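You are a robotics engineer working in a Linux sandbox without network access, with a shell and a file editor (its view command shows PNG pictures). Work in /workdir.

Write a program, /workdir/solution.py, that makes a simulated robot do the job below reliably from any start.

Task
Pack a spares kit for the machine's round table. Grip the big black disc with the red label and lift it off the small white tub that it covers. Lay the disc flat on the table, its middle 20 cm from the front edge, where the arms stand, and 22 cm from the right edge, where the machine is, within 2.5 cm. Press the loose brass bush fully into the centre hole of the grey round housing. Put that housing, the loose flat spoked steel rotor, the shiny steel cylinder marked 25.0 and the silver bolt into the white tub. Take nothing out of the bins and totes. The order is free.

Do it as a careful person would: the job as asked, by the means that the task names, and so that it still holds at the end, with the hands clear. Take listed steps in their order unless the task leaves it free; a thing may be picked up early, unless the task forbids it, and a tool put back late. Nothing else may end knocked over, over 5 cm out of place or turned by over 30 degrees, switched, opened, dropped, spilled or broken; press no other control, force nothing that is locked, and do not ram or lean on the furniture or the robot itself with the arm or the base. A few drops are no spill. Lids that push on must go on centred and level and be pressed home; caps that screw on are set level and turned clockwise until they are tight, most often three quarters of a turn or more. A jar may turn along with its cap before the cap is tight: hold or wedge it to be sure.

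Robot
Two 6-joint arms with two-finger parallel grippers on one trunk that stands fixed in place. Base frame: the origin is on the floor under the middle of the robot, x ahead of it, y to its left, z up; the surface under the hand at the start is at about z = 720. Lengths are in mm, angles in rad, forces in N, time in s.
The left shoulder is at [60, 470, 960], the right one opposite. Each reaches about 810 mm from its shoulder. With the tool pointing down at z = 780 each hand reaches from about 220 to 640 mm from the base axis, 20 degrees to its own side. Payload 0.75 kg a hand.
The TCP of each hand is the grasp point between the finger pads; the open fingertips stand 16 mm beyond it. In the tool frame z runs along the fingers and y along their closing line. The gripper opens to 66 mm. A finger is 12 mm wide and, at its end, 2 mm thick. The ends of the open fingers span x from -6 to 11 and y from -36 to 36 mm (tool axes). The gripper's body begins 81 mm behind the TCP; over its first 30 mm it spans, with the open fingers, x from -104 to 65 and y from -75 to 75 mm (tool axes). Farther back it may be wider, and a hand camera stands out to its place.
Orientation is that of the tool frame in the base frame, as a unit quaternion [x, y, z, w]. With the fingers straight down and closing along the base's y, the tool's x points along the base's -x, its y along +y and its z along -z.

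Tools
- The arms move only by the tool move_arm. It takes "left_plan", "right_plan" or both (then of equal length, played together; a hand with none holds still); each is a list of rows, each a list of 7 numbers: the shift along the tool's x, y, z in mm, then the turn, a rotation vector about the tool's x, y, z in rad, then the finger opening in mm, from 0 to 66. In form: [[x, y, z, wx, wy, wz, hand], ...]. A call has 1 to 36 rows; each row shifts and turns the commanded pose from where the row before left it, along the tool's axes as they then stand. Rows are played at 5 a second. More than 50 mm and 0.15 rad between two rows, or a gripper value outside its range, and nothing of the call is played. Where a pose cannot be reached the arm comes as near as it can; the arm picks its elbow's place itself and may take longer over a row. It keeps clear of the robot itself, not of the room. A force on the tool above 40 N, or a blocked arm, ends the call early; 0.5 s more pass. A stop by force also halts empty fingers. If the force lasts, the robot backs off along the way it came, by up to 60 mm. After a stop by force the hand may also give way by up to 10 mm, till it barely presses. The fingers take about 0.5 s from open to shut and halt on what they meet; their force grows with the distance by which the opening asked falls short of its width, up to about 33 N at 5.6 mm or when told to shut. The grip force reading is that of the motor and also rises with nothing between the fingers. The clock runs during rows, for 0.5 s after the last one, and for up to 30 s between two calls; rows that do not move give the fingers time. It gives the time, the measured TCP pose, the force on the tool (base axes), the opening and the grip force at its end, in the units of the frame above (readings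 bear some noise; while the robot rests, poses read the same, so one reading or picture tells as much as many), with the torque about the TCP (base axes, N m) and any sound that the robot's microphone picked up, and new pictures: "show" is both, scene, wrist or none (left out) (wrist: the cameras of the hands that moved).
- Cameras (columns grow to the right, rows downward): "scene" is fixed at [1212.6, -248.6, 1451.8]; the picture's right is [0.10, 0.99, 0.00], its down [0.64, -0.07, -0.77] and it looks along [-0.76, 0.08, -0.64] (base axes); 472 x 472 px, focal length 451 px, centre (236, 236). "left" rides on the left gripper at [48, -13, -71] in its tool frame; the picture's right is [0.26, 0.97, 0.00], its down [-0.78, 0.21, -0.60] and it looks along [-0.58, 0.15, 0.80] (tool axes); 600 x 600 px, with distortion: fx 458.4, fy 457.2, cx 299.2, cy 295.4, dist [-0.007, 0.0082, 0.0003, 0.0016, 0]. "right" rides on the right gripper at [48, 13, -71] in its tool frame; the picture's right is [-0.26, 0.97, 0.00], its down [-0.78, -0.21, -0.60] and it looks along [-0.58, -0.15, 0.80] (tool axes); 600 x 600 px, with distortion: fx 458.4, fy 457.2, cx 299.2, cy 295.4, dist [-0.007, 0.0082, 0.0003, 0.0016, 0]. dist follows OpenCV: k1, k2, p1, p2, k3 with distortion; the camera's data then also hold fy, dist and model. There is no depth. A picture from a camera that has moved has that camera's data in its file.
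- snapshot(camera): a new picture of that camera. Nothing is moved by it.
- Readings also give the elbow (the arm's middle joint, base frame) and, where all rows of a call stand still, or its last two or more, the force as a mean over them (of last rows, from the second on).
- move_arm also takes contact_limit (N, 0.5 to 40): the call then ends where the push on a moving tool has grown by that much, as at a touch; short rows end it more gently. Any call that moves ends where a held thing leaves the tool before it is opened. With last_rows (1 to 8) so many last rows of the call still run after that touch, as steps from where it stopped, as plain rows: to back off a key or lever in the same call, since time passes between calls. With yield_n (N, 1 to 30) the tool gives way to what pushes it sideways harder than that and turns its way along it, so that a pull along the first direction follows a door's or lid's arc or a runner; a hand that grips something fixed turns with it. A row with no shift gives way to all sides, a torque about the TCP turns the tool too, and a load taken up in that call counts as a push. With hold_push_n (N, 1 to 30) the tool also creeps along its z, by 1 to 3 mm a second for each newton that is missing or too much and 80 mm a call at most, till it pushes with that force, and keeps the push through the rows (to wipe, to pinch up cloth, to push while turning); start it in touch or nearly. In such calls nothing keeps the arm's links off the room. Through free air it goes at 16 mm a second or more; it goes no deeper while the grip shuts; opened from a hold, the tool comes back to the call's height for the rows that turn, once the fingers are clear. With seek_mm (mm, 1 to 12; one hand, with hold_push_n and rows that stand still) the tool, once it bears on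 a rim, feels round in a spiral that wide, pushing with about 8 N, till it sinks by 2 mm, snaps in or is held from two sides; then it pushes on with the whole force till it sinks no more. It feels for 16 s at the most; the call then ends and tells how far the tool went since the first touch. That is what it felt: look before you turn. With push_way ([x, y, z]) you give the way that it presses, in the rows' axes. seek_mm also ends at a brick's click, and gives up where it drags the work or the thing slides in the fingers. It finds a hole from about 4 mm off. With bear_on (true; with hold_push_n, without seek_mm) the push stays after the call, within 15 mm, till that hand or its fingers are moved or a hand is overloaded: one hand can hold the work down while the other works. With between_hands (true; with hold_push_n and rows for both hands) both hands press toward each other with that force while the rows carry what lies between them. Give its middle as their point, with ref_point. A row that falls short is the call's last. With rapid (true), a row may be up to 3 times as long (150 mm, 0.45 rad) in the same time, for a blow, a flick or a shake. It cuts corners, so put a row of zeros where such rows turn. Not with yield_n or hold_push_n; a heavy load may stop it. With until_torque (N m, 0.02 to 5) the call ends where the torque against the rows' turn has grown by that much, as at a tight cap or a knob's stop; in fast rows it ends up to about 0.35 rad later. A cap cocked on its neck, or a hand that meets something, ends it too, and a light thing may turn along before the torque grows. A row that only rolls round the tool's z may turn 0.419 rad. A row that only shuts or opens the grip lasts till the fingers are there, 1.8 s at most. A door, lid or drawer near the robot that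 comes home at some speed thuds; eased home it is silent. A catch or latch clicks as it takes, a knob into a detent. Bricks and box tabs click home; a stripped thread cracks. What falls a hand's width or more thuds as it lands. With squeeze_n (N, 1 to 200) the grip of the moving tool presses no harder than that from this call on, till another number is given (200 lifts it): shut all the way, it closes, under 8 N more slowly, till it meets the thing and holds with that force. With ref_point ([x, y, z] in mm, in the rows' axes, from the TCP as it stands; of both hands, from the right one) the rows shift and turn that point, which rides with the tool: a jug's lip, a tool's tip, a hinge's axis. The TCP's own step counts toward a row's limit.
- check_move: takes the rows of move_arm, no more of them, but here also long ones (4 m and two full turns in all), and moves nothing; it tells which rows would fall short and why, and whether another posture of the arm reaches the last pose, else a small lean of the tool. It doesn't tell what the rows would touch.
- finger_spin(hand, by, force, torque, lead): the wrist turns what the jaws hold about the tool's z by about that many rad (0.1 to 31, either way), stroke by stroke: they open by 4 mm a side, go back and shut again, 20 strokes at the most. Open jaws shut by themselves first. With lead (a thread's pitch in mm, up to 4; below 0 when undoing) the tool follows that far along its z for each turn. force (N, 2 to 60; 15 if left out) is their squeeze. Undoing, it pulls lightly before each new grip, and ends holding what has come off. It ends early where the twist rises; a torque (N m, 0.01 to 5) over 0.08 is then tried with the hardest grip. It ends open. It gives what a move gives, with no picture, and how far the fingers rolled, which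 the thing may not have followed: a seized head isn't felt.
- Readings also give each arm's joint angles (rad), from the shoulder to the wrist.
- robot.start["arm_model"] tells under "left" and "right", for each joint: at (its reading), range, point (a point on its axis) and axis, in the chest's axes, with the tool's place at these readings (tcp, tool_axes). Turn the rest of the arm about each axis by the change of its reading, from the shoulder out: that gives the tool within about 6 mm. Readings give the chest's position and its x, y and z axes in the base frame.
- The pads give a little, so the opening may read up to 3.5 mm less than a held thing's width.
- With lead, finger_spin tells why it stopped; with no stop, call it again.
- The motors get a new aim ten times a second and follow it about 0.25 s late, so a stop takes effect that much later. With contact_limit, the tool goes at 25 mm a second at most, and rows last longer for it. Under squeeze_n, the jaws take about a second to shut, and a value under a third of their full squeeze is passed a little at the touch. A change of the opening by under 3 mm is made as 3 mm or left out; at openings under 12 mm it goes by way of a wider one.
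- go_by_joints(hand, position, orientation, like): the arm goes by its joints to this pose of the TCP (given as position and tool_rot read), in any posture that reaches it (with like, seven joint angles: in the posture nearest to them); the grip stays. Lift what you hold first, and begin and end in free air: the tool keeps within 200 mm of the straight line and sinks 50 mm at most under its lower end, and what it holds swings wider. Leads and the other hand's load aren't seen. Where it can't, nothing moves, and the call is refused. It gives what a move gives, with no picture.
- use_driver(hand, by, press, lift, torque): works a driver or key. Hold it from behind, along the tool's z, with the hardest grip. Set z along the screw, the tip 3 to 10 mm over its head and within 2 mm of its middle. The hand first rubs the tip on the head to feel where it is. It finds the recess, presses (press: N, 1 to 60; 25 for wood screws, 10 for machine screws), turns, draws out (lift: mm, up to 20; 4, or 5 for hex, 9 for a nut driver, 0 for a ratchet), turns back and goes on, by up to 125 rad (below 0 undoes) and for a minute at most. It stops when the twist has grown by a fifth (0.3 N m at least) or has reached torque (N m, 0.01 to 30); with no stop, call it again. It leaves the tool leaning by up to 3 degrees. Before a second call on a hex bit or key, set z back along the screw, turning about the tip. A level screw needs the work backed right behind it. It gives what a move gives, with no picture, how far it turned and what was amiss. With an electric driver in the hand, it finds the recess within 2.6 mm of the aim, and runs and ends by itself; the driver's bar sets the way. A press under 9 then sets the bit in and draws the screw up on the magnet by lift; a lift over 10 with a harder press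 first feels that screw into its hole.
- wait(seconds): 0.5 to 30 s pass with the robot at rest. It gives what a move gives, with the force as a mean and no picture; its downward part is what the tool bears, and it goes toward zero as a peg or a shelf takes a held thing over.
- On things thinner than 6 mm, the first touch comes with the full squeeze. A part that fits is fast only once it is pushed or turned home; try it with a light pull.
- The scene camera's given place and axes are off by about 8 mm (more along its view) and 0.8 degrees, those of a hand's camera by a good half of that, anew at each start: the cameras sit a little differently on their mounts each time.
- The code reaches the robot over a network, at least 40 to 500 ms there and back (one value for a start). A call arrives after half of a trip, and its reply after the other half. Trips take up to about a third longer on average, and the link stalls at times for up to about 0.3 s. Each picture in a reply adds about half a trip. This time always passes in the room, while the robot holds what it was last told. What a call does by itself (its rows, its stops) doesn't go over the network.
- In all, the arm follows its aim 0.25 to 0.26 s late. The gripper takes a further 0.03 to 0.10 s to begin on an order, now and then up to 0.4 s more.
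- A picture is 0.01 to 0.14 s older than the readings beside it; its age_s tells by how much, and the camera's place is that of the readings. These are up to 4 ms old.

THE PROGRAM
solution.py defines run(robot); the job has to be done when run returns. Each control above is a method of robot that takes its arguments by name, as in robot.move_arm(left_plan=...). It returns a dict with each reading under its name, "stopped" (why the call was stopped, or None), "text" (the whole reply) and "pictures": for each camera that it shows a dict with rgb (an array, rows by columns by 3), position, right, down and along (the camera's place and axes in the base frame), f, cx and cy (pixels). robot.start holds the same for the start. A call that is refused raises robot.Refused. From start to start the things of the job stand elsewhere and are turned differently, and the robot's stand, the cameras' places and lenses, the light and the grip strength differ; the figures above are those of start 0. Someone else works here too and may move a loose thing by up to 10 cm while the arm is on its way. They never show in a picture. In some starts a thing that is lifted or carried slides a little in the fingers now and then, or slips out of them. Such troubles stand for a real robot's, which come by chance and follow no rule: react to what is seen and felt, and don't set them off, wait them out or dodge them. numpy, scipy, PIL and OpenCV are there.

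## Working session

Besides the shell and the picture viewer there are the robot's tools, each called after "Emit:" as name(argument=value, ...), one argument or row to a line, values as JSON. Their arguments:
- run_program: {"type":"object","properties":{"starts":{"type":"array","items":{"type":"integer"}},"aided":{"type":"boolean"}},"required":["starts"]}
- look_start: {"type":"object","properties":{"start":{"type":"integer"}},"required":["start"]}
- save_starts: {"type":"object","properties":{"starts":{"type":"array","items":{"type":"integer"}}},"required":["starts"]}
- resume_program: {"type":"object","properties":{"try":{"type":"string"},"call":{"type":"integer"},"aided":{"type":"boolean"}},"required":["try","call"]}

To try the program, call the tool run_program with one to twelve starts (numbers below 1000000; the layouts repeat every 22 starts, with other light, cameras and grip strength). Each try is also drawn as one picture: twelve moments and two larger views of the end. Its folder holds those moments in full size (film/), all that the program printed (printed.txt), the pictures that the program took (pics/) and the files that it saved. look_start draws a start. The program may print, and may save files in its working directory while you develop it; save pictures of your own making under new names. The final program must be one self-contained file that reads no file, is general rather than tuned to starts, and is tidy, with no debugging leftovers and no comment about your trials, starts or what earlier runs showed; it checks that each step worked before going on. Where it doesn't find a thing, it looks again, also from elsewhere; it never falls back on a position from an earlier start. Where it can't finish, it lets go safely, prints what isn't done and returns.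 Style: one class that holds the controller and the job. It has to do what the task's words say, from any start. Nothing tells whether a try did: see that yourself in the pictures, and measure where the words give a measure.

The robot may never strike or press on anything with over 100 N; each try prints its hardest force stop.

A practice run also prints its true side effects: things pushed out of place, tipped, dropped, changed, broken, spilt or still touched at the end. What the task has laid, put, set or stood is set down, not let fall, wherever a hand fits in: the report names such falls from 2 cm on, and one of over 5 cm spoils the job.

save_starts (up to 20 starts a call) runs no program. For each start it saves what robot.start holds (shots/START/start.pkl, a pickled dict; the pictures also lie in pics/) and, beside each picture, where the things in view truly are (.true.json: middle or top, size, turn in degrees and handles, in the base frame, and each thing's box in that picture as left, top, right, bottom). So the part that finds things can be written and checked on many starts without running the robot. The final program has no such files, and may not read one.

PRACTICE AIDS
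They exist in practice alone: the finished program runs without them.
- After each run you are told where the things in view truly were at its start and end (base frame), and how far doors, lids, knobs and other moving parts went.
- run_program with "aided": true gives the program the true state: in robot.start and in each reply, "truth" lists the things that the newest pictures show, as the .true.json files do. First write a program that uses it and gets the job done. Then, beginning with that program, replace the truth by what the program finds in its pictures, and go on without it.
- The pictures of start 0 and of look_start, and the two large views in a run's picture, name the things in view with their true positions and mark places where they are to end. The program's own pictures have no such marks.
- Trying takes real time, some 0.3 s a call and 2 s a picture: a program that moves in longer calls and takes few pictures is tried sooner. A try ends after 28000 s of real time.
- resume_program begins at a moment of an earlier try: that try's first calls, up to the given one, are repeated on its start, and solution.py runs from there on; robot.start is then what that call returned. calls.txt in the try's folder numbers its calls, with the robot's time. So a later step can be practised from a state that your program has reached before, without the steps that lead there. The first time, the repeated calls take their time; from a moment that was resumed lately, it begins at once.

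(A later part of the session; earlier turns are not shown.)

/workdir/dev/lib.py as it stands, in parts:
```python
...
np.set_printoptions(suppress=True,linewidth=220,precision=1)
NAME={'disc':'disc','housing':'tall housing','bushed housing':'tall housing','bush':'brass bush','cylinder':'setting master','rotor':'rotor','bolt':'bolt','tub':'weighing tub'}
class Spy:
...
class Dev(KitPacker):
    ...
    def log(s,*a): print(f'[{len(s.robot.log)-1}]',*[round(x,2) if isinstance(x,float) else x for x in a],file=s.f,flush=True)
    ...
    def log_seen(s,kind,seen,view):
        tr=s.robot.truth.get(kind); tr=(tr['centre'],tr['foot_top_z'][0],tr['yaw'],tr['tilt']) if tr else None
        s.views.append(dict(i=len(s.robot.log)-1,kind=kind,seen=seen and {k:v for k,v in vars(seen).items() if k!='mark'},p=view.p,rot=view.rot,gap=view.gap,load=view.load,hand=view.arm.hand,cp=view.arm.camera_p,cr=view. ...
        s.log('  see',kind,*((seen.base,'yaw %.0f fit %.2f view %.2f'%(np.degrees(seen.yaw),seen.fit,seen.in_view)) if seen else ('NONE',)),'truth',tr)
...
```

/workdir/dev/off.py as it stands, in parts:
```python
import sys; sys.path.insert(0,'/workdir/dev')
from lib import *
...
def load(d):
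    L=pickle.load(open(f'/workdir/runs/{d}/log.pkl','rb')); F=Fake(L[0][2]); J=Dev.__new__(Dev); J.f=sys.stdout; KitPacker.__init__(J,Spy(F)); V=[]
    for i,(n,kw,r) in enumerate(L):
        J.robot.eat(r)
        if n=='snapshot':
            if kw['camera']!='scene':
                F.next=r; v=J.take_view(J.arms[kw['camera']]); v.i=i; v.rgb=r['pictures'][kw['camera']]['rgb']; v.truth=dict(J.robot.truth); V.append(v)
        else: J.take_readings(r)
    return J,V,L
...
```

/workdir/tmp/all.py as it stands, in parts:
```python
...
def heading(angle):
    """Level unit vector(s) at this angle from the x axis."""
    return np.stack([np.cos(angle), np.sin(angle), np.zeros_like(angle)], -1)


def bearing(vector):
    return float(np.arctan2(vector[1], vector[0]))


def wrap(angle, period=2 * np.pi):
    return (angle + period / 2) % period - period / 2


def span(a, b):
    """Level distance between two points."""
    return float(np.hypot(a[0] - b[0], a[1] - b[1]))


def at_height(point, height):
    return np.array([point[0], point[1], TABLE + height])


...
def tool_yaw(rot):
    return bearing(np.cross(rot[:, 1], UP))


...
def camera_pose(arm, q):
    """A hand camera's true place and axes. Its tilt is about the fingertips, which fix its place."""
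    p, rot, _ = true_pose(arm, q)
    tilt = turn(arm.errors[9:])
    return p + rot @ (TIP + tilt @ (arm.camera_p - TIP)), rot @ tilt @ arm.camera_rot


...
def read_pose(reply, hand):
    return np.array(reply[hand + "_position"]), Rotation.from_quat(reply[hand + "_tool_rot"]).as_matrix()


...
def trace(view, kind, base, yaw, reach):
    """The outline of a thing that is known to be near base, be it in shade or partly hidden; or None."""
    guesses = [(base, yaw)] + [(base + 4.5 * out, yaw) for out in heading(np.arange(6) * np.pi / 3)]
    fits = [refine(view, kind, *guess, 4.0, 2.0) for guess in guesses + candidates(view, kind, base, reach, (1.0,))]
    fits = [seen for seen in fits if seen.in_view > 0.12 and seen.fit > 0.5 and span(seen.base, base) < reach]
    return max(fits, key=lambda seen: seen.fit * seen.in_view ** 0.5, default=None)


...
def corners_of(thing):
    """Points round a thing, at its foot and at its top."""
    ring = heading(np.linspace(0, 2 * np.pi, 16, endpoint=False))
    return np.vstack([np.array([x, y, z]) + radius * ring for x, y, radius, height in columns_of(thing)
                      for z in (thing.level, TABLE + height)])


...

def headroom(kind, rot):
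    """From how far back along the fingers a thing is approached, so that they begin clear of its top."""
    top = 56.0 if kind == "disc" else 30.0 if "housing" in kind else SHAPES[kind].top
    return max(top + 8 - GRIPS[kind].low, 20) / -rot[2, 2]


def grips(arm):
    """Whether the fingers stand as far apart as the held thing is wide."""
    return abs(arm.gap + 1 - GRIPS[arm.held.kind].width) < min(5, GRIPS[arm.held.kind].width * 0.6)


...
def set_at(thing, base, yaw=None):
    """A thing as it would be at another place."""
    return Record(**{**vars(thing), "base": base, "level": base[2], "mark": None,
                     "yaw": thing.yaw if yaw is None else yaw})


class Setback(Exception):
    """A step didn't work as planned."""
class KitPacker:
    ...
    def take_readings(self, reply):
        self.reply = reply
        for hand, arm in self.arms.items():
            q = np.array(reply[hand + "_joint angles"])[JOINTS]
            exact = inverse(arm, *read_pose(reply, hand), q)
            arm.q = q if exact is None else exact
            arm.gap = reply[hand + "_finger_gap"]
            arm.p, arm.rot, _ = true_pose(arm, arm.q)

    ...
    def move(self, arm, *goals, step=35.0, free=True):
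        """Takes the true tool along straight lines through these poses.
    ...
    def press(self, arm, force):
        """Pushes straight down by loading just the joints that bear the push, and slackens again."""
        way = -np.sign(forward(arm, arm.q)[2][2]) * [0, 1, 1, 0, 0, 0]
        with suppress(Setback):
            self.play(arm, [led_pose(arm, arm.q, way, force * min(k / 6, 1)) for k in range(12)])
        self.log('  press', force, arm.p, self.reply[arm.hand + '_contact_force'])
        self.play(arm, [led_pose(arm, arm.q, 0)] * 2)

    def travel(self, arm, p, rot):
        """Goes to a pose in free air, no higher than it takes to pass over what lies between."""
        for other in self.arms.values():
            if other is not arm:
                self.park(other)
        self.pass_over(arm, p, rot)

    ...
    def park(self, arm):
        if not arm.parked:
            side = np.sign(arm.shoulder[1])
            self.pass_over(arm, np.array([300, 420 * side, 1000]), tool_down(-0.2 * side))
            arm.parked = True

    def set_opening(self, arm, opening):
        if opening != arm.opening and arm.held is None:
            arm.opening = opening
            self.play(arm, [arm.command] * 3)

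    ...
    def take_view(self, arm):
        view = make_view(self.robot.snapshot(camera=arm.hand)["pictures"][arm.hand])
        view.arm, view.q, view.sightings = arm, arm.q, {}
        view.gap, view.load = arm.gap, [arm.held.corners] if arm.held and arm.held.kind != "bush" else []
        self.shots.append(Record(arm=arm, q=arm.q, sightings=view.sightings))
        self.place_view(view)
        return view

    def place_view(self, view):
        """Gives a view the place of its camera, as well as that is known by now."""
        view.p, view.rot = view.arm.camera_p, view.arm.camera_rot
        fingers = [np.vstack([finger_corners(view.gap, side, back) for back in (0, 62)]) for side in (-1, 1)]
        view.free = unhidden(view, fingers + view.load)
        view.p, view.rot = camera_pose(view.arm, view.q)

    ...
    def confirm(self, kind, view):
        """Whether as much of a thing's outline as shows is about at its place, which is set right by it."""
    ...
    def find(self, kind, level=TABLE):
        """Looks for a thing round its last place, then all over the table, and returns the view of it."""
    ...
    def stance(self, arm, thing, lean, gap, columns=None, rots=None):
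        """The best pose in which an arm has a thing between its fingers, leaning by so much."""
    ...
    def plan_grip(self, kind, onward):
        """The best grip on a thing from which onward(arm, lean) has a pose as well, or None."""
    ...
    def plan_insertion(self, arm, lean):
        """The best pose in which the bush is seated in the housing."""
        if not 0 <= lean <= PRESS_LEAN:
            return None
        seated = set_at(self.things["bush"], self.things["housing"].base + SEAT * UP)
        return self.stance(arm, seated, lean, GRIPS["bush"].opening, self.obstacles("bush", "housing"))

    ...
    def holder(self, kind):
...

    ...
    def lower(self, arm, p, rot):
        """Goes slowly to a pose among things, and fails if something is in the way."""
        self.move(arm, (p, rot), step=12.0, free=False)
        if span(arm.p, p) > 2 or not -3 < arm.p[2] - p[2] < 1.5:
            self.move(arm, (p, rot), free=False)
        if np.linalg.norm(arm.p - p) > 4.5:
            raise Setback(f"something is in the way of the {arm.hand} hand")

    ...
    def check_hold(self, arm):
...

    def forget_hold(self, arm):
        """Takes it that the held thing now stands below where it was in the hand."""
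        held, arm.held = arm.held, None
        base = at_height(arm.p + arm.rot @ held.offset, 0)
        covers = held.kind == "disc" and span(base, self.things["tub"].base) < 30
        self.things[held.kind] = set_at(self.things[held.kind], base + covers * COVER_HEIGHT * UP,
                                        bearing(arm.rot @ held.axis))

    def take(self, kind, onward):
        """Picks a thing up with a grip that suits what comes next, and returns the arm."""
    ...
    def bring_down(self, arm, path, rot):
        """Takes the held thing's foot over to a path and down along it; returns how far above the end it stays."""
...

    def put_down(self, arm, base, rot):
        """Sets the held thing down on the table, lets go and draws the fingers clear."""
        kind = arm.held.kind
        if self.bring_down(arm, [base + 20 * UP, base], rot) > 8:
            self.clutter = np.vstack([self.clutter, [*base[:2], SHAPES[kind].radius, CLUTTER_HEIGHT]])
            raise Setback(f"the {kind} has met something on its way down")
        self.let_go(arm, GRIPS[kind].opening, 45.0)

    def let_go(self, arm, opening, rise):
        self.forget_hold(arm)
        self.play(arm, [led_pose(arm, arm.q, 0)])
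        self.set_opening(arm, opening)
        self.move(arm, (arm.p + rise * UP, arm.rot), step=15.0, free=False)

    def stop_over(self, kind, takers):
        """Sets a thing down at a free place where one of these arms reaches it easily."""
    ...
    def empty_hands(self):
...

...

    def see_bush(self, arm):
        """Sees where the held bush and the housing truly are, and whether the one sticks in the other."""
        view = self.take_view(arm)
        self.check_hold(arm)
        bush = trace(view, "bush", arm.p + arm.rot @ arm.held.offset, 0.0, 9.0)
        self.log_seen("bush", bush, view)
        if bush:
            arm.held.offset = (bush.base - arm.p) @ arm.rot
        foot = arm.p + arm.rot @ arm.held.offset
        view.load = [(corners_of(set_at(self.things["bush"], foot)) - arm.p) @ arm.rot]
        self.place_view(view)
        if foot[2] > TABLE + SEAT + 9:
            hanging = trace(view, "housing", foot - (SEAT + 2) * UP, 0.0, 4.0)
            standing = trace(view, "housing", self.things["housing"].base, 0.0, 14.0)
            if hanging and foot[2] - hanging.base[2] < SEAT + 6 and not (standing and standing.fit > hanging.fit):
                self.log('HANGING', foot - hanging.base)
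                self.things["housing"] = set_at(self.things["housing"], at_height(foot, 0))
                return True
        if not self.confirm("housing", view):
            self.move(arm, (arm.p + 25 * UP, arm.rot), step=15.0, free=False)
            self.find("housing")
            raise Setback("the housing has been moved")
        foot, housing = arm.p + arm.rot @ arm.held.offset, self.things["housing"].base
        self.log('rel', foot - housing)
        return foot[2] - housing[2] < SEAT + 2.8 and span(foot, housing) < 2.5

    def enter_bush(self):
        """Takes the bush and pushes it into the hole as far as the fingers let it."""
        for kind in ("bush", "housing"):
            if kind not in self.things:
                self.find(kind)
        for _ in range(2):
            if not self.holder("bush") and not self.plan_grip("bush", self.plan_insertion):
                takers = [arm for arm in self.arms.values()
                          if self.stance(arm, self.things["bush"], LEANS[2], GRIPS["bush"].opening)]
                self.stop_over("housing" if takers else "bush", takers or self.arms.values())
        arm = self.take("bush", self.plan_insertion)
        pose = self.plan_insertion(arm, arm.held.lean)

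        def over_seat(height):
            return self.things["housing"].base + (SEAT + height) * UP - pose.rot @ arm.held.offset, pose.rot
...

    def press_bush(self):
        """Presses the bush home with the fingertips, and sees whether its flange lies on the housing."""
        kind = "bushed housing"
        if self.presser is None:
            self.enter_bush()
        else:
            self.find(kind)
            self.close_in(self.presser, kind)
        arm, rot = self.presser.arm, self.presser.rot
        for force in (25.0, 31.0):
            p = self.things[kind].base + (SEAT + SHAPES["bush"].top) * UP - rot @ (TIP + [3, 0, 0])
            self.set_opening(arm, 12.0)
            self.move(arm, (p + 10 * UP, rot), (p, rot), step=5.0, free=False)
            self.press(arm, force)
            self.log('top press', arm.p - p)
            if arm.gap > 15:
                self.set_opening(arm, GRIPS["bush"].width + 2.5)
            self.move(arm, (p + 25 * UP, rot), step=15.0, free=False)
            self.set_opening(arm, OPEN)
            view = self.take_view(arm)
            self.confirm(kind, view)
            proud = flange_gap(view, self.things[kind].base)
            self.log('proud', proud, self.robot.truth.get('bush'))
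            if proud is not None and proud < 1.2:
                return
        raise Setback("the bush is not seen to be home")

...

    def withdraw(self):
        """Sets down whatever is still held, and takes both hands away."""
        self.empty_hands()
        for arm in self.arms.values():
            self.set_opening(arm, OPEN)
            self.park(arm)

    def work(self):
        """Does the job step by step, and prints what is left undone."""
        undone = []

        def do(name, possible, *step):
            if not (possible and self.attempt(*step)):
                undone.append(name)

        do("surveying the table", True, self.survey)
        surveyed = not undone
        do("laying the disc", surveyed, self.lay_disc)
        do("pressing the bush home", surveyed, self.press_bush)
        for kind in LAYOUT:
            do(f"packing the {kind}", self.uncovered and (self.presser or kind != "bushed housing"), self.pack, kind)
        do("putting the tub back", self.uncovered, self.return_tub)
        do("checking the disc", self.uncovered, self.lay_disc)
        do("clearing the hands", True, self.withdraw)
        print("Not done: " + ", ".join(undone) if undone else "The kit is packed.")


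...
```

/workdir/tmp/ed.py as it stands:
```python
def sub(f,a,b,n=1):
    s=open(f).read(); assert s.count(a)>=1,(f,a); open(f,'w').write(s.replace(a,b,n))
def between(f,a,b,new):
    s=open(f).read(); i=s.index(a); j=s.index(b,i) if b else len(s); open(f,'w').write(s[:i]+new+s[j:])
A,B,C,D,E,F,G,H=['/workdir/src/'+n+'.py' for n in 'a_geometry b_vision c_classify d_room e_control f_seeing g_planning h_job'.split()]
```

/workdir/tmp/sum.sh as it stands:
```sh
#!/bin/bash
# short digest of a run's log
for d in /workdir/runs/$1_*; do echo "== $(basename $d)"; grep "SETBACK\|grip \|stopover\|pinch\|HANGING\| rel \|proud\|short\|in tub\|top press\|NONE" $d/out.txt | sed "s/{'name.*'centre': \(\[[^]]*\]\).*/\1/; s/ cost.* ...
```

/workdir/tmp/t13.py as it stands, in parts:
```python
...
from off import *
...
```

```bash
cd /workdir; awk -F'[][]' '$2>=92 && $2<=140' runs/026_start8/out.txt | cut -c1-200
```

```text
[92]   see bushed housing [291.6  -7.7 720.5] yaw -0 fit 0.74 view 1.00 truth ([287.0, -13.0, 735.0], 720.0, 137.0, 0)
[92]       -> [291.6  -8.3 720.1]
[92] proud -1.2 {'name': 'brass bush', 'centre': [287.0, -13.0, 743.0], 'size': [21.0, 21.0, 13.0], 'yaw': -101.0, 'tilt': 0, 'foot_top_z': [736.0, 749.0]}
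[92] grip bolt right lean 20.0 yaw 122.33 cost 9.17 draw [0. 0. 0.] []
[94]   mv l t 212.9 to [ 300.  420. 1000.] err [-1.   1.6  1.5] D 343 F [-1.3, 1.3, -3.7] gap 65.9  
[95]   mv r t 219.5 to [ 274. -123.  811.] err [ 1.3 -0.7 -0.3] D 406 F [-1.1, -0.7, -1.9] gap 28.1  
[96]   see bolt NONE truth ([264.0, -201.0, 729.0], 720.0, 125.0, 0)
[98]   mv r t 227.3 to [235. -86. 922.] err [-0.1 -1.3 -1. ] D 528 F [-1.2, -2.9, -2.0] gap 65.9  
[99]   see bolt [ 270.2 -199.2  720. ] yaw 127 fit 0.95 view 1.00 truth ([264.0, -201.0, 729.0], 720.0, 125.0, 0)
[99]       -> [ 270.5 -201.8  720. ]
[100] grip bolt right lean 10.0 yaw 127.21 cost 6.79 draw [0. 0. 0.] []
[101]   mv r t 234.7 to [ 281. -216.  814.] err [1.2 0.1 1.3] D 337 F [-3.4, -2.9, -1.8] gap 28.1  
[102]   see bolt [ 266.  -198.8  720. ] yaw 127 fit 0.71 view 1.00 truth ([264.0, -201.0, 729.0], 720.0, 125.0, 0)
[102]       -> [ 266.  -198.8  720. ]
[103]   mv r t 238.1 to [ 273. -208.  775.] err [2.  0.1 0.3] D 333 F [7.6, 5.6, -3.5] gap 28.1  
[104]   mv r t 239.8 to [ 271. -206.  760.] err [0.3 0.5 0.6] D 331 F [-0.9, 0.4, -2.0] gap 28.1  
[105]   mv r t 242.0 to [ 269. -203.  740.] err [ 0.8 -1.2  4.3] D 331 F [-7.9, -9.7, 9.0] gap 28.4  
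[106]   mv r t 243.8 to [ 269. -203.  740.] err [ 0.7 -1.2  4.3] D 332 F [-6.6, -8.5, 5.3] gap 28.1  
[106] SETBACK something is in the way of the right hand
[107]   mv r t 246.6 to [ 270. -204.  794.] err [ 0.6 -0.8  0.6] D 333 F [-1.8, -2.2, -3.1] gap 28.1  
[107] grip bolt right lean 5.0 yaw 126.69 cost 7.02 draw [0. 0. 0.] []
[108]   mv r t 249.7 to [ 281. -201.  814.] err [-1.9 -1.4 -0.8] D 369 F [0.4, -0.9, -1.7] gap 28.1  
[109]   see bolt [ 266.  -197.4  720. ] yaw 128 fit 0.78 view 1.00 truth ([264.0, -201.0, 729.0], 720.0, 125.0, 0)
[109]       -> [ 266.  -197.4  720. ]
[110]   mv r t 252.8 to [ 275. -199.  775.] err [0.7 0.5 0.3] D 365 F [3.4, 4.8, -0.7] gap 28.1  
[111]   mv r t 254.6 to [ 273. -199.  760.] err [-0.3  0.4 -0. ] D 363 F [1.1, 2.5, -3.5] gap 28.1  
[112]   mv r t 256.8 to [ 270. -199.  740.] err [1.7 0.7 5.5] D 362 F [-3.0, -5.2, 14.3] gap 26.6  
[113]   mv r t 258.5 to [ 270. -199.  740.] err [1.5 0.6 5.6] D 362 F [-6.0, -5.6, 10.6] gap 26.6  
[113] SETBACK something is in the way of the right hand
[114]   mv r t 261.3 to [ 271. -199.  795.] err [ 0.5  0.2 -1. ] D 364 F [4.0, 3.5, -2.7] gap 28.1  
[114] grip bolt right lean 5.0 yaw 127.64 cost 7.21 draw [0. 0. 0.] []
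[115]   mv r t 264.2 to [ 281. -199.  814.] err [-1.1 -2.3 -3. ] D 372 F [1.6, -0.4, -3.3] gap 28.1  
[116]   see bolt [ 266.2 -197.2  720. ] yaw 128 fit 0.78 view 1.00 truth ([264.0, -201.0, 729.0], 720.0, 125.0, 0)
[116]       -> [ 266.2 -197.2  720. ]
[117]   mv r t 267.4 to [ 275. -199.  775.] err [1.6 2.4 1.5] D 368 F [4.6, 5.9, -1.7] gap 28.1  
[118]   mv r t 269.1 to [ 273. -199.  760.] err [-0.4  0.2  1. ] D 363 F [-2.4, -3.3, -0.8] gap 28.1  
[119]   mv r t 271.3 to [ 270. -199.  740.] err [1.1 0.  5.6] D 363 F [-1.9, -4.3, 12.5] gap 26.6  
[120]   mv r t 273.1 to [ 270. -199.  740.] err [1.3 0.1 5.5] D 363 F [3.4, 1.2, 14.3] gap 26.3  
[120] SETBACK something is in the way of the right hand
[121]   mv r t 275.9 to [ 271. -199.  795.] err [-0.3 -0.5 -0.3] D 364 F [-0.5, -1.3, -2.0] gap 28.1  
[121] grip bolt right lean 15.0 yaw 128.28 cost 7.26 draw [0. 0. 0.] []
[122]   mv r t 279.2 to [ 282. -217.  813.] err [1.5 0.9 0.4] D 336 F [0.8, 0.8, -3.0] gap 28.1  
[123]   see bolt NONE truth ([264.0, -201.0, 729.0], 720.0, 125.0, 0)
[125]   mv r t 286.8 to [ 256. -180.  922.] err [-0.2 -1.  -1.8] D 459 F [-4.0, -5.4, -3.7] gap 65.9  
[126]   see bolt [ 267.9 -201.1  720. ] yaw 127 fit 0.97 view 1.00 truth ([264.0, -201.0, 729.0], 720.0, 125.0, 0)
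[126]       -> [ 269.3 -200.1  720. ]
[128]   mv r t 294.4 to [ 279. -212.  775.] err [ 1.2  0.2 -0.2] D 333 F [-1.9, -0.2, -2.5] gap 28.1  
[129]   mv r t 296.2 to [ 276. -209.  761.] err [0.5 0.6 1. ] D 332 F [3.7, 2.0, -1.9] gap 28.1  
[130]   mv r t 298.4 to [ 273. -205.  741.] err [ 0.4 -0.7  1.3] D 333 F [-3.5, -5.3, 2.4] gap 28.1  
[133]   mv r t 302.9 to [ 274. -205.  756.] err [-0.7 -0.1 -1.2] D 331 F [2.3, 3.2, -2.8] gap 8.3 bolt 
[135]   mv r t 312.5 to [ 397. -102.  817.] err [ 0.3 -0.1 -0.6] D 479 F [5.6, 6.4, -2.9] gap 8.3 bolt 
[136]   see tub [427.1 -98.3 721. ] yaw 0 fit 0.76 view 0.61 truth ([425.0, -104.0, 750.0], 720.0, -90.0, 0)
[136]       -> [428.6 -98.7 720.3]
[137]   mv r t 315.8 to [435. -69. 814.] err [-0.9  1.9  0.8] D 478 F [1.7, 2.7, -3.0] gap 8.3 bolt 
[138]   mv r t 319.4 to [437. -69. 743.] err [1.9 1.3 3.7] D 479 F [0.4, -0.5, -2.1] gap 8.3 bolt 
[138] short 1.72
```

```bash
cd /workdir; cat > tmp/t40.py <<'E'
import sys,glob,re,pickle
sys.path.insert(0,'/workdir/dev')
from off import *
for d in sorted(glob.glob('/workdir/runs/0[12]*')):
    try: lines=open(d+'/out.txt').read().split('\n')
    except: continue
    pr=[(int(l[1:l.index(']')]),k) for k,l in enumerate(lines) if '   press 16' in l or '   press 2' in l or '   press 3' in l or '   press 1' in l]
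    if not pr: continue
    try: L=pickle.load(open(d+'/log.pkl','rb'))
    except: continue
    if len(L)<=pr[-1][0]: continue
    print('==',d[-12:])
    for i,k in pr:
        n,kw,r=L[i]; h='left' if 'left_plan' in kw else 'right'
        p1,R1=read_pose(r,h); p0,R0=read_pose(L[i-1][2],h) if h+'_position' in L[i-1][2] else read_pose(L[i-2][2],h)
        sh=np.array([60,470 if h=='left' else -470,960]); a=(p0-sh)*[1,1,0]; a/=np.linalg.norm(a); b=np.cross(UP,a)
        dq=(np.array(r[h+'_joint angles'])-np.array(L[i-1][2][h+'_joint angles']))[JOINTS]
        cmd=R0@np.sum(kw[h+'_plan'],0)[:3]
        F=np.array(r[h+'_contact_force'])
        nxt=[l for l in lines[k:k+8] if ' rel ' in l or 'proud' in l]
        prev=[l for l in lines[:k] if ' rel ' in l][-1:]
        def rel(l):
            if 'proud' in l: return l.split()[1]+l.split()[2]
            v=np.array(l[l.index('rel')+5:-1].split(),float); return np.array([v@a,v@b,v[2]]).round(1)
        print(i,h[0],lines[k].split()[2],'lean %.0f'%np.degrees(np.arcsin(R0[:,2]@a)),'aside %.0f'%np.degrees(wrap(tool_yaw(R0)-bearing(a))),'cmd',np.array([cmd@a,cmd@b,cmd[2]]).round(1),'d',np.array([(p1-p0)@a,(p1-p0)@b,(p1-p0)[2]]).round(1),'F',np.array([F@a,F@b,F[2]]).round(0),'dq',(dq*1e3).round(0),'pre',rel(prev[0]) if prev else '','post',rel(nxt[0]) if nxt else '')
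E
python3 tmp/t40.py 2>&1 | sed 's/  */ /g; s/\. / /g' | tail -70
```

```text
== s/024_start3
62 l 16.0 lean 11 aside 1 cmd [-22.9 -0.5 -38.4] d [-6.1 -0.2 -6.2] F [10 0 13.] dq [ 0 3 12 4 7 -4.] pre post [-0.6 -0.1 18.4]
70 l 25.0 lean 10 aside 1 cmd [-29.9 0.1 -48.6] d [-5 -0.1 -3.5] F [10 0 23.] dq [ 1 5 2 1 16 -4.] pre [-0.6 -0.1 18.4] post proud-1.02
== s/024_start8
61 l 16.0 lean 4 aside -2 cmd [-17.8 0.3 -31.9] d [-3.3 0.1 -5 ] F [ 4 -1 15.] dq [-1 5 6 2 0 0.] pre post [-0.7 -0.3 19.2]
69 l 25.0 lean 3 aside -2 cmd [-23.9 1 -45.2] d [-2.3 0 -2.1] F [15 0 26.] dq [ 0 2 5 2 2 -3.] pre [-0.7 -0.3 19.2] post proud-1.05
== s/025_start0
61 r 16.0 lean 9 aside 1 cmd [-23 -0.4 -35.7] d [-1.6 -0.1 -0.5] F [ 6 0 18.] dq [-2 0 2 -2 5 -2.] pre post [-1.2 -0.5 21.8]
67 r 16.0 lean 9 aside 1 cmd [-20.7 0.5 -35.3] d [-4.5 0 -6.1] F [ 2 -0 16.] dq [0 9 4 2 8 0.] pre [-1.2 -0.5 21.8] post [-1.1 -0 18 ]
75 r 25.0 lean 8 aside 1 cmd [-30.7 -1.7 -48.6] d [-4.9 -0.1 -3.8] F [14 -1 23.] dq [ 0 3 5 -4 11 4.] pre [-1.1 -0 18 ] post proud0.64
== s/025_start1
80 l 16.0 lean 8 aside -3 cmd [-19.4 -0.3 -36 ] d [-2.5 0.3 -5.2] F [ 6 -1 15.] dq [-2 11 0 1 2 -6.] pre post [ 0.5 0.1 16.8]
88 l 25.0 lean 8 aside -3 cmd [-29 1.3 -48.3] d [-4.1 0.3 -0.8] F [10 -0 26.] dq [-2 -2 9 7 10 -9.] pre [ 0.5 0.1 16.8] post proud-0.77
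== s/025_start2
63 l 16.0 lean -2 aside 3 cmd [-14.1 -0.4 -26.5] d [-1.6 0.1 -4 ] F [ 3 0 14.] dq [ 0 7 2 2 -7 -2.] pre post [ 0.5 -0.2 18.8]
71 l 25.0 lean -2 aside 4 cmd [-19.7 -0 -33.7] d [ 0.3 0.3 -2.1] F [ 4 0 24.] dq [ 0 4 2 2 -5 -2.] pre [ 0.5 -0.2 18.8] post proud0.31
== s/025_start8
62 l 16.0 lean 4 aside -2 cmd [-18.1 0.1 -34.1] d [-0 0.2 -0.6] F [ 0 0 17.] dq [-2 0 0 0 -1 -1.] pre post [-1.2 0.5 22 ]
68 l 16.0 lean 4 aside -2 cmd [-18 0.6 -36.1] d [-1 -0.1 -1 ] F [ 3 0 21.] dq [ 0 2 0 0 2 -2.] pre [-1.2 0.5 22 ] post 
== s/026_start4
61 l 16.0 lean 10 aside 4 cmd [-21.6 0.4 -40.4] d [-1.7 0.4 -0.7] F [ 9 0 18.] dq [-2 0 2 0 5 -4.] pre [-1.1 -0.3 32.6] post [-1.3 0.8 22.1]
67 l 16.0 lean 10 aside 4 cmd [-22.1 1.1 -40.5] d [-1.9 0.4 -0.5] F [ 2 0 19.] dq [ 0 0 0 0 10 0.] pre [ 0.9 0.7 34 ] post [-0.1 1.4 21.5]
73 l 16.0 lean 10 aside 4 cmd [-23.5 0.8 -41.7] d [-2.3 0.3 -1 ] F [17 -0 18.] dq [ 0 -2 7 0 4 0.] pre [ 0.2 0.1 30.9] post [-0.5 1 20.9]
79 l 16.0 lean 10 aside 4 cmd [-21.8 0.4 -39.6] d [-2.8 0.2 -1.5] F [11 0 18.] dq [ 0 0 5 0 9 -3.] pre [-1.2 0.3 33.6] post [-0.5 0.6 20.6]
102 l 16.0 lean 10 aside 4 cmd [-23.5 0.8 -39.2] d [-1.8 -0 -1.2] F [ 6 0 17.] dq [0 2 2 1 5 0.] pre [-0.3 -0.8 32.5] post [-3 0.8 21.6]
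108 l 16.0 lean 10 aside 4 cmd [-23.5 -0.2 -39.6] d [-1.8 -0.2 -0.5] F [15 1 17.] dq [0 0 6 0 4 0.] pre [ 1.2 -0.2 32.8] post [-1.4 -0.5 21 ]
114 l 16.0 lean 9 aside 4 cmd [-22.1 0.1 -37.3] d [-2.6 -0.1 -2.5] F [17 -0 16.] dq [ 0 3 5 0 3 -1.] pre [-0 0.1 33.7] post [-2.8 -0.1 20.4]
120 l 16.0 lean 10 aside 4 cmd [-22.2 0.1 -38.3] d [-4.3 0.1 -2.5] F [-3 -1 16.] dq [ 0 3 2 0 15 -2.] pre [ 0.1 -0.6 31.7] post [-2.3 0.4 20.2]
143 l 16.0 lean 10 aside 4 cmd [-19.7 0.2 -34.2] d [-3.8 0.4 -3.7] F [-5 0 15.] dq [ 0 5 0 -2 14 0.] pre [ 1.4 0.5 34.1] post [-1.8 0.5 21.2]
149 l 16.0 lean 10 aside 4 cmd [-21.1 -1.3 -36.8] d [-2.8 0 -2.3] F [15 0 16.] dq [-1 1 3 1 7 0.] pre [ 0.4 -0.5 32.2] post [-2.7 -1.1 21.2]
155 l 16.0 lean 10 aside 4 cmd [-21 -0.7 -36 ] d [-2.5 -0.2 -2.3] F [16 -0 16.] dq [ 1 3 4 -1 7 4.] pre [-1 -0.5 33.5] post [ 1.4 -1.6 24 ]
161 l 16.0 lean 10 aside 4 cmd [-22.3 0.3 -37.8] d [-3.4 -0 -1.2] F [ 2 0 16.] dq [ 0 0 3 4 12 -2.] pre [ 0.3 -1.8 32.4] post [-2.5 0.3 21 ]
184 l 16.0 lean 10 aside 4 cmd [-23.1 -0.1 -39.1] d [-1.3 0.3 -0.6] F [ 6 1 19.] dq [-2 -1 2 0 4 0.] pre [ 1.2 1.6 33.6] post [-1 0.2 20.9]
190 l 16.0 lean 10 aside 4 cmd [-23.5 -0.3 -39.7] d [-1.3 0.5 -0.8] F [15 1 18.] dq [ 0 -2 7 2 -2 -2.] pre [ 0.5 0.4 31.4] post [-0.4 0.2 21.7]
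196 l 16.0 lean 9 aside 4 cmd [-24.1 -0.1 -40 ] d [-1.4 0.4 -0.7] F [15 0 17.] dq [ 0 0 5 -1 2 0.] pre [ 0.2 0.4 32.6] post [-2.4 0.7 20.7]
202 l 16.0 lean 9 aside 5 cmd [-23.5 0.1 -39.8] d [-2.7 0.3 -1 ] F [ 8 0 19.] dq [-2 0 3 4 9 -4.] pre [ 1.1 0.6 31.6] post [-2.4 0.1 20.2]
225 l 16.0 lean 10 aside 4 cmd [-21.5 0.3 -38.3] d [-4 -0.3 -4.7] F [12 1 15.] dq [ 0 5 5 2 3 -2.] pre [-1.1 0.1 34.3] post [ 0.6 -0.1 16.7]
233 l 25.0 lean 10 aside 4 cmd [-28.9 -0.2 -49.2] d [-2.9 0.1 -1.6] F [15 1 25.] dq [-2 2 5 2 5 -1.] pre [ 0.6 -0.1 16.7] post proud-0.84
== s/026_start5
60 l 16.0 lean -2 aside 3 cmd [-13.7 -0.7 -21.1] d [-1.9 0.4 -4.1] F [-2 -1 12.] dq [ 0 7 7 -2 -11 -2.] pre [-1.9 0.4 32 ] post [ 0.3 0.1 17.5]
68 l 25.0 lean -2 aside 2 cmd [-17.9 0.6 -26.6] d [-0.3 0.3 -0.8] F [ 5 -0 26.] dq [ 0 0 3 -2 -7 0.] pre [ 0.3 0.1 17.5] post proud-1.07
== s/026_start8
62 l 16.0 lean 4 aside -3 cmd [-18.4 0.2 -33.8] d [-1.8 0.5 -0.8] F [10 -2 18.] dq [ 0 0 4 0 4 -2.] pre [-0.9 -1.8 32.7] post [-0.4 0.6 21.1]
68 l 16.0 lean 3 aside -3 cmd [-18.9 -0.2 -34.8] d [-1.3 0.2 -1.3] F [14 0 20.] dq [0 2 2 0 3 0.] pre [ 1.8 2 33.5] post [-0.6 -0.3 20.2]
74 l 16.0 lean 3 aside -3 cmd [-19.5 -0.2 -35.4] d [-0.8 -0.2 -0.8] F [11 0 19.] dq [ 0 0 5 2 -1 0.] pre [-0.3 -0.5 32.2] post [-1.6 -0.3 20.2]
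80 l 16.0 lean 3 aside -3 cmd [-19.1 0.4 -35.4] d [-0.8 0.3 -0.7] F [14 0 19.] dq [ 0 0 3 0 -5 2.] pre [-0.2 -0.5 33.2] post [-1.4 0.4 19.7]
88 l 25.0 lean 4 aside -3 cmd [-23.8 -0.1 -41.6] d [-3.2 -0.1 -4.2] F [12 -0 21.] dq [-1 7 2 0 6 -1.] pre [-1.3 0.4 19.7] post proud-1.2
```

```bash
cd /workdir; cat > tmp/t41.py <<'E'
import sys,glob,re,pickle
sys.path.insert(0,'/workdir/dev')
from off import *
for d in sys.argv[1:]:
    d='/workdir/runs/'+d
    lines=open(d+'/out.txt').read().split('\n'); L=pickle.load(open(d+'/log.pkl','rb'))
    for l in lines:
        if ' rel ' in l:
            i=int(l[1:l.index(']')]); T={t['name']:t for t in L[i][2]['truth'] if t['name'] in('brass bush','tall housing') and t['centre'][0]<560}
            b,h=T.get('brass bush'),T.get('tall housing')
            if b and h: print(l,'| true',np.subtract(b['centre'],h['centre'])[:2],b['foot_top_z'],'tilt',b['tilt'],h['tilt'],h['centre'])
E
python3 tmp/t41.py 026_start4 026_start8 026_start5 025_start0
```

```text
[57] rel [ 2.1  0.6 63.2] | true [1. 1.] [783.0, 796.0] tilt 1 0 [331.0, -46.0, 735.0]
[59] rel [-0.8  0.8 32.6] | true [-1.  1.] [752.0, 765.0] tilt 0 0 [331.0, -46.0, 735.0]
[63] rel [ 0.1  1.5 22.1] | true [0. 2.] [742.0, 755.0] tilt 0 0 [331.0, -46.0, 735.0]
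[65] rel [ 1.  -0.5 34. ] | true [ 1. -1.] [754.0, 767.0] tilt 0 0 [331.0, -45.0, 735.0]
[69] rel [ 1.2  0.8 21.5] | true [1. 2.] [742.0, 755.0] tilt 1 0 [331.0, -44.0, 735.0]
[71] rel [ 0.2 -0.1 30.9] | true [-1.  1.] [751.0, 765.0] tilt 0 0 [331.0, -44.0, 735.0]
[75] rel [ 0.6  0.9 20.9] | true [1. 2.] [742.0, 755.0] tilt 1 0 [329.0, -41.0, 735.0]
[77] rel [-0.3  1.2 33.6] | true [-1.  2.] [754.0, 768.0] tilt 1 0 [330.0, -41.0, 735.0]
[81] rel [ 0.3  0.7 20.6] | true [-1.  2.] [742.0, 755.0] tilt 2 0 [329.0, -39.0, 735.0]
[98] rel [ 1.1  0.5 61.9] | true [1. 1.] [782.0, 796.0] tilt 0 0 [329.0, -39.0, 735.0]
[100] rel [-0.8 -0.1 32.5] | true [-1.  1.] [753.0, 766.0] tilt 0 0 [329.0, -39.0, 735.0]
[104] rel [-0.7  3.  21.6] | true [-1.  4.] [742.0, 755.0] tilt 1 0 [329.0, -39.0, 735.0]
[106] rel [ 0.4 -1.1 32.8] | true [0. 0.] [753.0, 766.0] tilt 0 0 [329.0, -39.0, 735.0]
[110] rel [-1.1  1.  21. ] | true [-2.  3.] [742.0, 755.0] tilt 2 0 [328.0, -37.0, 735.0]
[112] rel [ 0.1  0.1 33.7] | true [0. 1.] [755.0, 768.0] tilt 1 0 [327.0, -36.0, 735.0]
[116] rel [-1.4  2.4 20.4] | true [-2.  4.] [742.0, 755.0] tilt 2 0 [327.0, -35.0, 735.0]
[118] rel [-0.5 -0.4 31.7] | true [-1.  1.] [753.0, 767.0] tilt 1 0 [327.0, -35.0, 735.0]
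[122] rel [-0.7  2.2 20.2] | true [-2.  4.] [741.0, 756.0] tilt 2 0 [326.0, -33.0, 735.0]
[139] rel [ 0.2 -3.5 60.1] | true [ 0. -2.] [781.0, 794.0] tilt 0 0 [325.0, -32.0, 735.0]
[141] rel [ 1.1 -1.  34.1] | true [1. 0.] [755.0, 768.0] tilt 0 0 [325.0, -32.0, 735.0]
[145] rel [-0.4  1.8 21.2] | true [-1.  3.] [742.0, 755.0] tilt 2 0 [324.0, -29.0, 735.0]
[147] rel [-0.3 -0.6 32.2] | true [-1.  0.] [753.0, 767.0] tilt 0 0 [324.0, -29.0, 735.0]
[151] rel [-2.2  1.9 21.2] | true [-3.  3.] [742.0, 755.0] tilt 1 0 [323.0, -28.0, 735.0]
[153] rel [-0.9  0.7 33.5] | true [-1.  2.] [754.0, 768.0] tilt 0 0 [323.0, -28.0, 735.0]
[157] rel [-0.8 -2.  24. ] | true [-1. -1.] [745.0, 758.0] tilt 0 0 [322.0, -27.0, 735.0]
[159] rel [-1.5 -1.1 32.4] | true [-2.  0.] [754.0, 767.0] tilt 0 0 [322.0, -27.0, 735.0]
[163] rel [-0.9  2.4 21. ] | true [-1.  3.] [742.0, 755.0] tilt 1 0 [321.0, -25.0, 735.0]
[180] rel [-1.2 -0.3 59.6] | true [0. 0.] [780.0, 793.0] tilt 0 0 [321.0, -25.0, 735.0]
[182] rel [ 2.  -0.3 33.6] | true [2. 0.] [754.0, 767.0] tilt 0 0 [321.0, -25.0, 735.0]
[186] rel [-0.3  1.  20.9] | true [-1.  2.] [742.0, 755.0] tilt 1 0 [321.0, -24.0, 735.0]
[188] rel [ 0.6 -0.3 31.4] | true [0. 1.] [753.0, 766.0] tilt 1 0 [321.0, -24.0, 735.0]
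[192] rel [-0.   0.5 21.7] | true [0. 2.] [743.0, 757.0] tilt 1 0 [320.0, -24.0, 735.0]
[194] rel [ 0.5  0.  32.6] | true [1. 2.] [754.0, 767.0] tilt 1 0 [320.0, -24.0, 735.0]
[198] rel [-0.5  2.4 20.7] | true [-1.  4.] [742.0, 755.0] tilt 1 0 [320.0, -23.0, 735.0]
[200] rel [ 1.1 -0.7 31.6] | true [1. 1.] [753.0, 766.0] tilt 1 0 [320.0, -23.0, 735.0]
[204] rel [-1.   2.2 20.2] | true [-2.  4.] [742.0, 755.0] tilt 2 0 [320.0, -22.0, 735.0]
[221] rel [ 1.  -0.4 59.9] | true [2. 0.] [780.0, 793.0] tilt 0 0 [319.0, -21.0, 735.0]
[223] rel [-0.4  1.  34.3] | true [0. 1.] [755.0, 768.0] tilt 0 0 [319.0, -21.0, 735.0]
[227] rel [ 0.2 -0.6 16.7] | true [0. 0.] [737.0, 750.0] tilt 0 0 [317.0, -18.0, 735.0]
[58] rel [ 0.5 -0.9 64.6] | true [ 0. -1.] [783.0, 797.0] tilt 1 0 [289.0, -19.0, 735.0]
[60] rel [-2.   0.  32.7] | true [-2.  0.] [752.0, 765.0] tilt 0 0 [289.0, -19.0, 735.0]
[64] rel [ 0.4  0.6 21.1] | true [0. 1.] [741.0, 756.0] tilt 4 0 [290.0, -18.0, 735.0]
[66] rel [ 2.6 -0.8 33.5] | true [2. 0.] [754.0, 768.0] tilt 3 0 [289.0, -17.0, 735.0]
[70] rel [-0.5  0.4 20.2] | true [-1.  1.] [741.0, 756.0] tilt 4 0 [288.0, -16.0, 735.0]
[72] rel [-0.6  0.1 32.2] | true [-1.  1.] [753.0, 768.0] tilt 4 0 [288.0, -16.0, 735.0]
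[76] rel [-1.   1.3 20.2] | true [-2.  3.] [741.0, 756.0] tilt 4 0 [288.0, -16.0, 735.0]
[78] rel [-0.5  0.  33.2] | true [-1.  2.] [754.0, 769.0] tilt 4 0 [288.0, -16.0, 735.0]
[82] rel [-0.2  1.4 19.7] | true [-2.  3.] [741.0, 756.0] tilt 4 0 [288.0, -15.0, 735.0]
[56] rel [ 0.1  0.7 61.4] | true [0. 0.] [781.0, 794.0] tilt 0 0 [294.0, 121.0, 735.0]
[58] rel [-0.8  1.8 32. ] | true [-1.  2.] [752.0, 765.0] tilt 1 0 [294.0, 121.0, 735.0]
[62] rel [ 0.2 -0.2 17.5] | true [0. 0.] [738.0, 751.0] tilt 0 0 [292.0, 122.0, 735.0]
[63] rel [-0.3 -1.3 21.8] | true [-1. -2.] [741.0, 756.0] tilt 3 0 [369.0, -26.0, 735.0]
[69] rel [-0.6 -0.9 18. ] | true [ 0. -1.] [737.0, 752.0] tilt 4 1 [366.0, -28.0, 735.0]
```

```bash
cd /workdir; for d in 026_start4 026_start8 026_start5 025_start0 025_start1 025_start2 024_start3 024_start8; do echo == $d; grep -B1 "   press 16" runs/$d/out.txt | grep " mv " | cut -c1-130; done; python3 tmp/t35.py runs/026_start4 2>&1 | tail -3; cat tmp/t35.py
```

```text
== 026_start4
[60]   mv l t 160.5 to [324. -51. 764.] err [ 0.5 -0.   0.7] D 549 F [2.1, -4.4, -1.4] gap 19.0 bush 
[66]   mv l t 170.7 to [324. -51. 764.] err [0.9 0.8 0.2] D 549 F [-1.4, 3.7, -1.8] gap 19.0 bush 
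[72]   mv l t 180.5 to [324. -49. 764.] err [ 0.2  1.3 -0.3] D 547 F [-6.5, 13.1, -2.1] gap 19.4 bush 
[78]   mv l t 190.6 to [323. -47. 764.] err [0.2 0.5 0.3] D 546 F [2.4, -5.2, -2.2] gap 19.4 bush 
[101]   mv l t 235.8 to [321. -43. 768.] err [-0.1  1.8  0.2] D 540 F [-0.2, 0.6, -1.6] gap 19.2 bush 
[107]   mv l t 245.8 to [321. -43. 768.] err [-1.1  1.5 -0.3] D 540 F [-4.3, 7.3, -1.0] gap 19.2 bush 
[113]   mv l t 255.8 to [320. -41. 768.] err [-0.5  1.1  0.9] D 539 F [-6.9, 13.6, -1.3] gap 19.2 bush 
[119]   mv l t 265.7 to [320. -41. 768.] err [-0.2  0.7  0.6] D 538 F [-1.4, 3.7, -2.8] gap 19.2 bush 
[142]   mv l t 310.3 to [319. -39. 769.] err [ 0.3 -0.2  2.6] D 536 F [-4.9, 8.9, 0.5] gap 19.0 bush 
[148]   mv l t 320.3 to [317. -37. 769.] err [-1.2 -0.7  0.9] D 533 F [7.5, -13.1, -2.2] gap 19.0 bush 
[154]   mv l t 330.4 to [317. -36. 769.] err [-0.8 -0.3  0.9] D 532 F [4.4, -8.9, -1.4] gap 19.0 bush 
[160]   mv l t 340.4 to [316. -36. 769.] err [-0.2  0.6 -0.3] D 532 F [-0.8, 4.2, -2.6] gap 19.0 bush 
[183]   mv l t 385.0 to [315. -35. 768.] err [-0.4  0.4 -0.7] D 530 F [-0.7, 3.6, -3.6] gap 19.2 bush 
[189]   mv l t 394.9 to [314. -34. 768.] err [-0.7  0.4 -1. ] D 529 F [1.0, -1.7, -2.8] gap 19.0 bush 
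[195]   mv l t 405.0 to [314. -33. 768.] err [-0.8  1.  -1.4] D 528 F [-3.9, 8.9, -2.5] gap 19.0 bush 
[201]   mv l t 414.9 to [314. -33. 768.] err [-0.4  0.8 -1.1] D 528 F [1.0, -1.3, -3.7] gap 19.0 bush 
[224]   mv l t 459.7 to [314. -33. 768.] err [ 0.2  0.  -0.8] D 528 F [-0.5, 1.8, -1.4] gap 19.2 bush 
== 026_start8
[61]   mv l t 155.0 to [295. -15. 766.] err [0.5 0.  1.2] D 522 F [-1.6, 4.6, -1.4] gap 19.4 bush 
[67]   mv l t 164.6 to [294. -13. 767.] err [-0.3  0.4 -0.3] D 519 F [-1.2, 1.8, -2.4] gap 19.4 bush 
[73]   mv l t 174.3 to [293. -12. 767.] err [-0.5  1.  -1.2] D 517 F [-0.2, 1.6, -1.3] gap 19.4 bush 
[79]   mv l t 184.0 to [293. -12. 767.] err [ 0.2  0.9 -1.2] D 517 F [-0.3, -1.9, -3.1] gap 19.4 bush 
== 026_start5
[59]   mv l t 158.9 to [301. 113. 767.] err [-0.5 -0.5  0.4] D 431 F [3.4, -4.9, -1.6] gap 19.2 bush 
== 025_start0
[60]   mv r t 157.3 to [362. -20. 767.] err [-0.4 -1.2  0. ] D 506 F [-1.8, -1.4, -0.7] gap 19.2 bush 
[66]   mv r t 166.9 to [361. -21. 767.] err [0.1 1.1 0.5] D 506 F [5.3, 7.8, -1.5] gap 19.2 bush 
== 025_start1
[79]   mv l t 235.1 to [393.  31. 767.] err [ 0.7 -1.1  0.6] D 517 F [-7.1, 10.5, -1.3] gap 19.1 bush 
== 025_start2
[62]   mv l t 168.4 to [334.  72. 768.] err [ 0.3 -1.2  1. ] D 483 F [1.1, -3.8, -2.1] gap 19.1 bush 
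== 024_start3
[61]   mv l t 159.7 to [306. -31. 769.] err [-0.4  0.1  1. ] D 522 F [2.8, -6.5, -0.9] gap 19.2 bush 
== 024_start8
[60]   mv l t 155.0 to [302. -21. 765.] err [ 0.8 -0.6  2.4] D 530 F [2.5, -3.0, -0.8] gap 19.4 bush 
    L=pickle.load(open(f'/workdir/runs/{d}/log.pkl','rb')); W=pickle.load(open(f'/workdir/runs/{d}/views.pkl','rb')); out=[]
                  ~~~~^^^^^^^^^^^^^^^^^^^^^^^^^^^^^^^^^^^
FileNotFoundError: [Errno 2] No such file or directory: '/workdir/runs/runs/026_start4/log.pkl'
import sys; sys.path.insert(0,'/workdir/tmp')
from t13 import *
ims=[]; last=None
for d in sys.argv[1:]:
  for v in views(d):
    if v.kind=='housing' and v.load and v.i<90:
        if v.seen: last=v.seen
        fits=[refine(v,'housing',*g,4.0,2.0) for g in [(last.base,0)]+candidates(v,'housing',last.base,14,(1.0,))]
        print(d,v.i,[(round(s.fit,2),round(s.in_view,2),(s.base-last.base).round(1).tolist()) for s in fits[:2]])
        im=show(v,fits[0],f'{d[4:]} {v.i}',320); ims.append(im)
sheet(ims[:20],cols=5)
```

```bash
cd /workdir; cat > tmp/e1.py <<'E'
import sys; sys.path.insert(0,'/workdir/tmp')
from ed import *
sub(H,'''        if np.linalg.norm(arm.p - p) > 4.5:
''','''        if span(arm.p, p) > 4 or abs(arm.p[2] - p[2]) > 6.5:
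''')
between(H,'    def put_down(','    def let_go(','''    def put_down(self, arm, base, rot):
        """Sets the held thing down on the table, lets go and draws the fingers clear."""
        kind = arm.held.kind
        if self.bring_down(arm, [base + 20 * UP, base], rot) > overlap(kind) + 4:
            if kind != "disc":
                self.clutter = np.vstack([self.clutter, [*base[:2], SHAPES[kind].radius, CLUTTER_HEIGHT]])
            raise Setback(f"the {kind} has met something on its way down")
        self.let_go(arm, GRIPS[kind].opening, 45.0)

''')
between(E,'def headroom(','def grips(','''def overlap(kind):
    """How far the fingertips reach below the highest point of a gripped thing."""
    return (56.0 if kind == "disc" else 30.0 if "housing" in kind else SHAPES[kind].top) - GRIPS[kind].low


def headroom(kind, rot):
    """From how far back along the fingers a thing is approached, so that they begin clear of its top."""
    return max(overlap(kind) + 8, 20) / -rot[2, 2]


''')
between(H,'    def see_bush(','    def press_bush(','''    def see_bush(self, arm):
        """Sees where the held bush and the housing truly are, and whether the one sticks in the other."""
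        view = self.take_view(arm)
        self.check_hold(arm)
        bush = trace(view, "bush", foot_of(arm), 0.0, 9.0)
        self.log_seen("bush", bush, view)
        if bush:
            arm.held.offset = (bush.base - arm.p) @ arm.rot
        foot = foot_of(arm)
        view.load = [(corners_of(set_at(self.things["bush"], foot)) - arm.p) @ arm.rot]
        self.place_view(view)
        if foot[2] > TABLE + SEAT + 9:
            hanging = trace(view, "housing", foot - (SEAT + 2) * UP, 0.0, 4.0)
            standing = trace(view, "housing", self.things["housing"].base, 0.0, 14.0)
            if hanging and foot[2] - hanging.base[2] < SEAT + 6 and not (standing and standing.fit > hanging.fit):
                self.log('HANGING', foot - hanging.base)
                self.things["housing"] = set_at(self.things["housing"], at_height(foot, 0))
                return True
        if not self.confirm("housing", view):
            self.move(arm, (arm.p + 25 * UP, arm.rot), step=15.0, free=False)
            self.find("housing")
            raise Setback("the housing has been moved")
        foot, housing = foot_of(arm), self.things["housing"].base
        self.log('rel', foot - housing)
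        return foot[2] - housing[2] < SEAT + 2.3 and span(foot, housing) < 1.5

    def bush_miss(self, arm):
        """By how much the held bush stands beside the hole. That it stands on the housing tells how far off it is."""
        foot, hole = foot_of(arm), self.things["housing"].base + SHAPES["housing"].top * UP
        sight = foot + SHAPES["bush"].top * UP - camera_pose(arm, arm.q)[0]
        return foot + sight * np.clip(hole[2] - foot[2], -2, 2) / sight[2] - hole

    def enter_bush(self):
        """Takes the bush and pushes it into the hole as far as the fingers let it.

        A push draws the hand toward its shoulder, so the bush is set on beyond the hole's middle.
        """
        for kind in ("bush", "housing"):
            if kind not in self.things:
                self.find(kind)
        for _ in range(2):
            if not self.holder("bush") and not self.plan_grip("bush", self.plan_insertion):
                takers = [arm for arm in self.arms.values()
                          if self.stance(arm, self.things["bush"], LEANS[2], GRIPS["bush"].opening)]
                self.stop_over("housing" if takers else "bush", takers or self.arms.values())
        arm = self.take("bush", self.plan_insertion)
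        pose = self.plan_insertion(arm, arm.held.lean)
        outward = heading(bearing(self.things["housing"].base - arm.shoulder))
        aim = 1.5 * outward

        def over_seat(height):
            return self.things["housing"].base + aim + (SEAT + height) * UP - pose.rot @ arm.held.offset, pose.rot

        if pose:
            self.travel(arm, *over_seat(45))
            self.see_bush(arm)
        for _ in range(5 if pose else 0):
            self.move(arm, over_seat(16), step=12.0)
            sticks = self.see_bush(arm)
            self.move(arm, over_seat(3 if sticks else 5), step=3.0, free=False)
            self.press(arm, 16.0)
            if sticks or self.see_bush(arm):
                self.let_go(arm, GRIPS["bush"].width + 2.5, 16.0)
                del self.things["bush"]
                self.things["bushed housing"] = Record(**{**vars(self.things.pop("housing")), "kind": "bushed housing"})
                self.presser = pose
                return
            aim = np.clip(aim - 0.4 * (self.bush_miss(arm) + outward) * [1, 1, 0], -3, 3)
            self.log('miss', self.bush_miss(arm) @ np.c_[outward, np.cross(UP, outward), UP], 'aim', aim @ np.c_[outward, np.cross(UP, outward)])
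        self.stop_over("bush", self.arms.values())
        raise Setback("the bush doesn't enter the hole")

''')
sub(E,'def grips(arm):','''def foot_of(arm):
    """Where the middle of the held thing's foot is."""
    return arm.p + arm.rot @ arm.held.offset


def grips(arm):''')
sub(H,'base = at_height(arm.p + arm.rot @ held.offset, 0)\n','base = at_height(arm.p + arm.rot @ held.offset, 0)\n')
sub(H,'''        held, arm.held = arm.held, None
        base = at_height(arm.p + arm.rot @ held.offset, 0)
''','''        held, base, arm.held = arm.held, at_height(foot_of(arm), 0), None
''')
between(H,'    def withdraw(','    def work(','''    def withdraw(self):
        """Sets down whatever is still held, at a free place or else just where it is, and takes both hands away."""
        with suppress(Setback):
            self.empty_hands()
        for arm in self.arms.values():
            if arm.held:
                self.move(arm, (arm.p - (foot_of(arm)[2] - TABLE) * UP, arm.rot), step=8.0, free=False)
                self.let_go(arm, GRIPS[arm.held.kind].opening, 70.0)
        for arm in self.arms.values():
            self.set_opening(arm, OPEN)
            self.park(arm)

''')
E
python3 tmp/e1.py; sed -i 's/\\| rel \\|/\\| rel \\| miss \\|/' tmp/sum.sh; python3 -c "
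import sys; sys.path.insert(0,'dev'); import lib"
```

```text
(no output)
```

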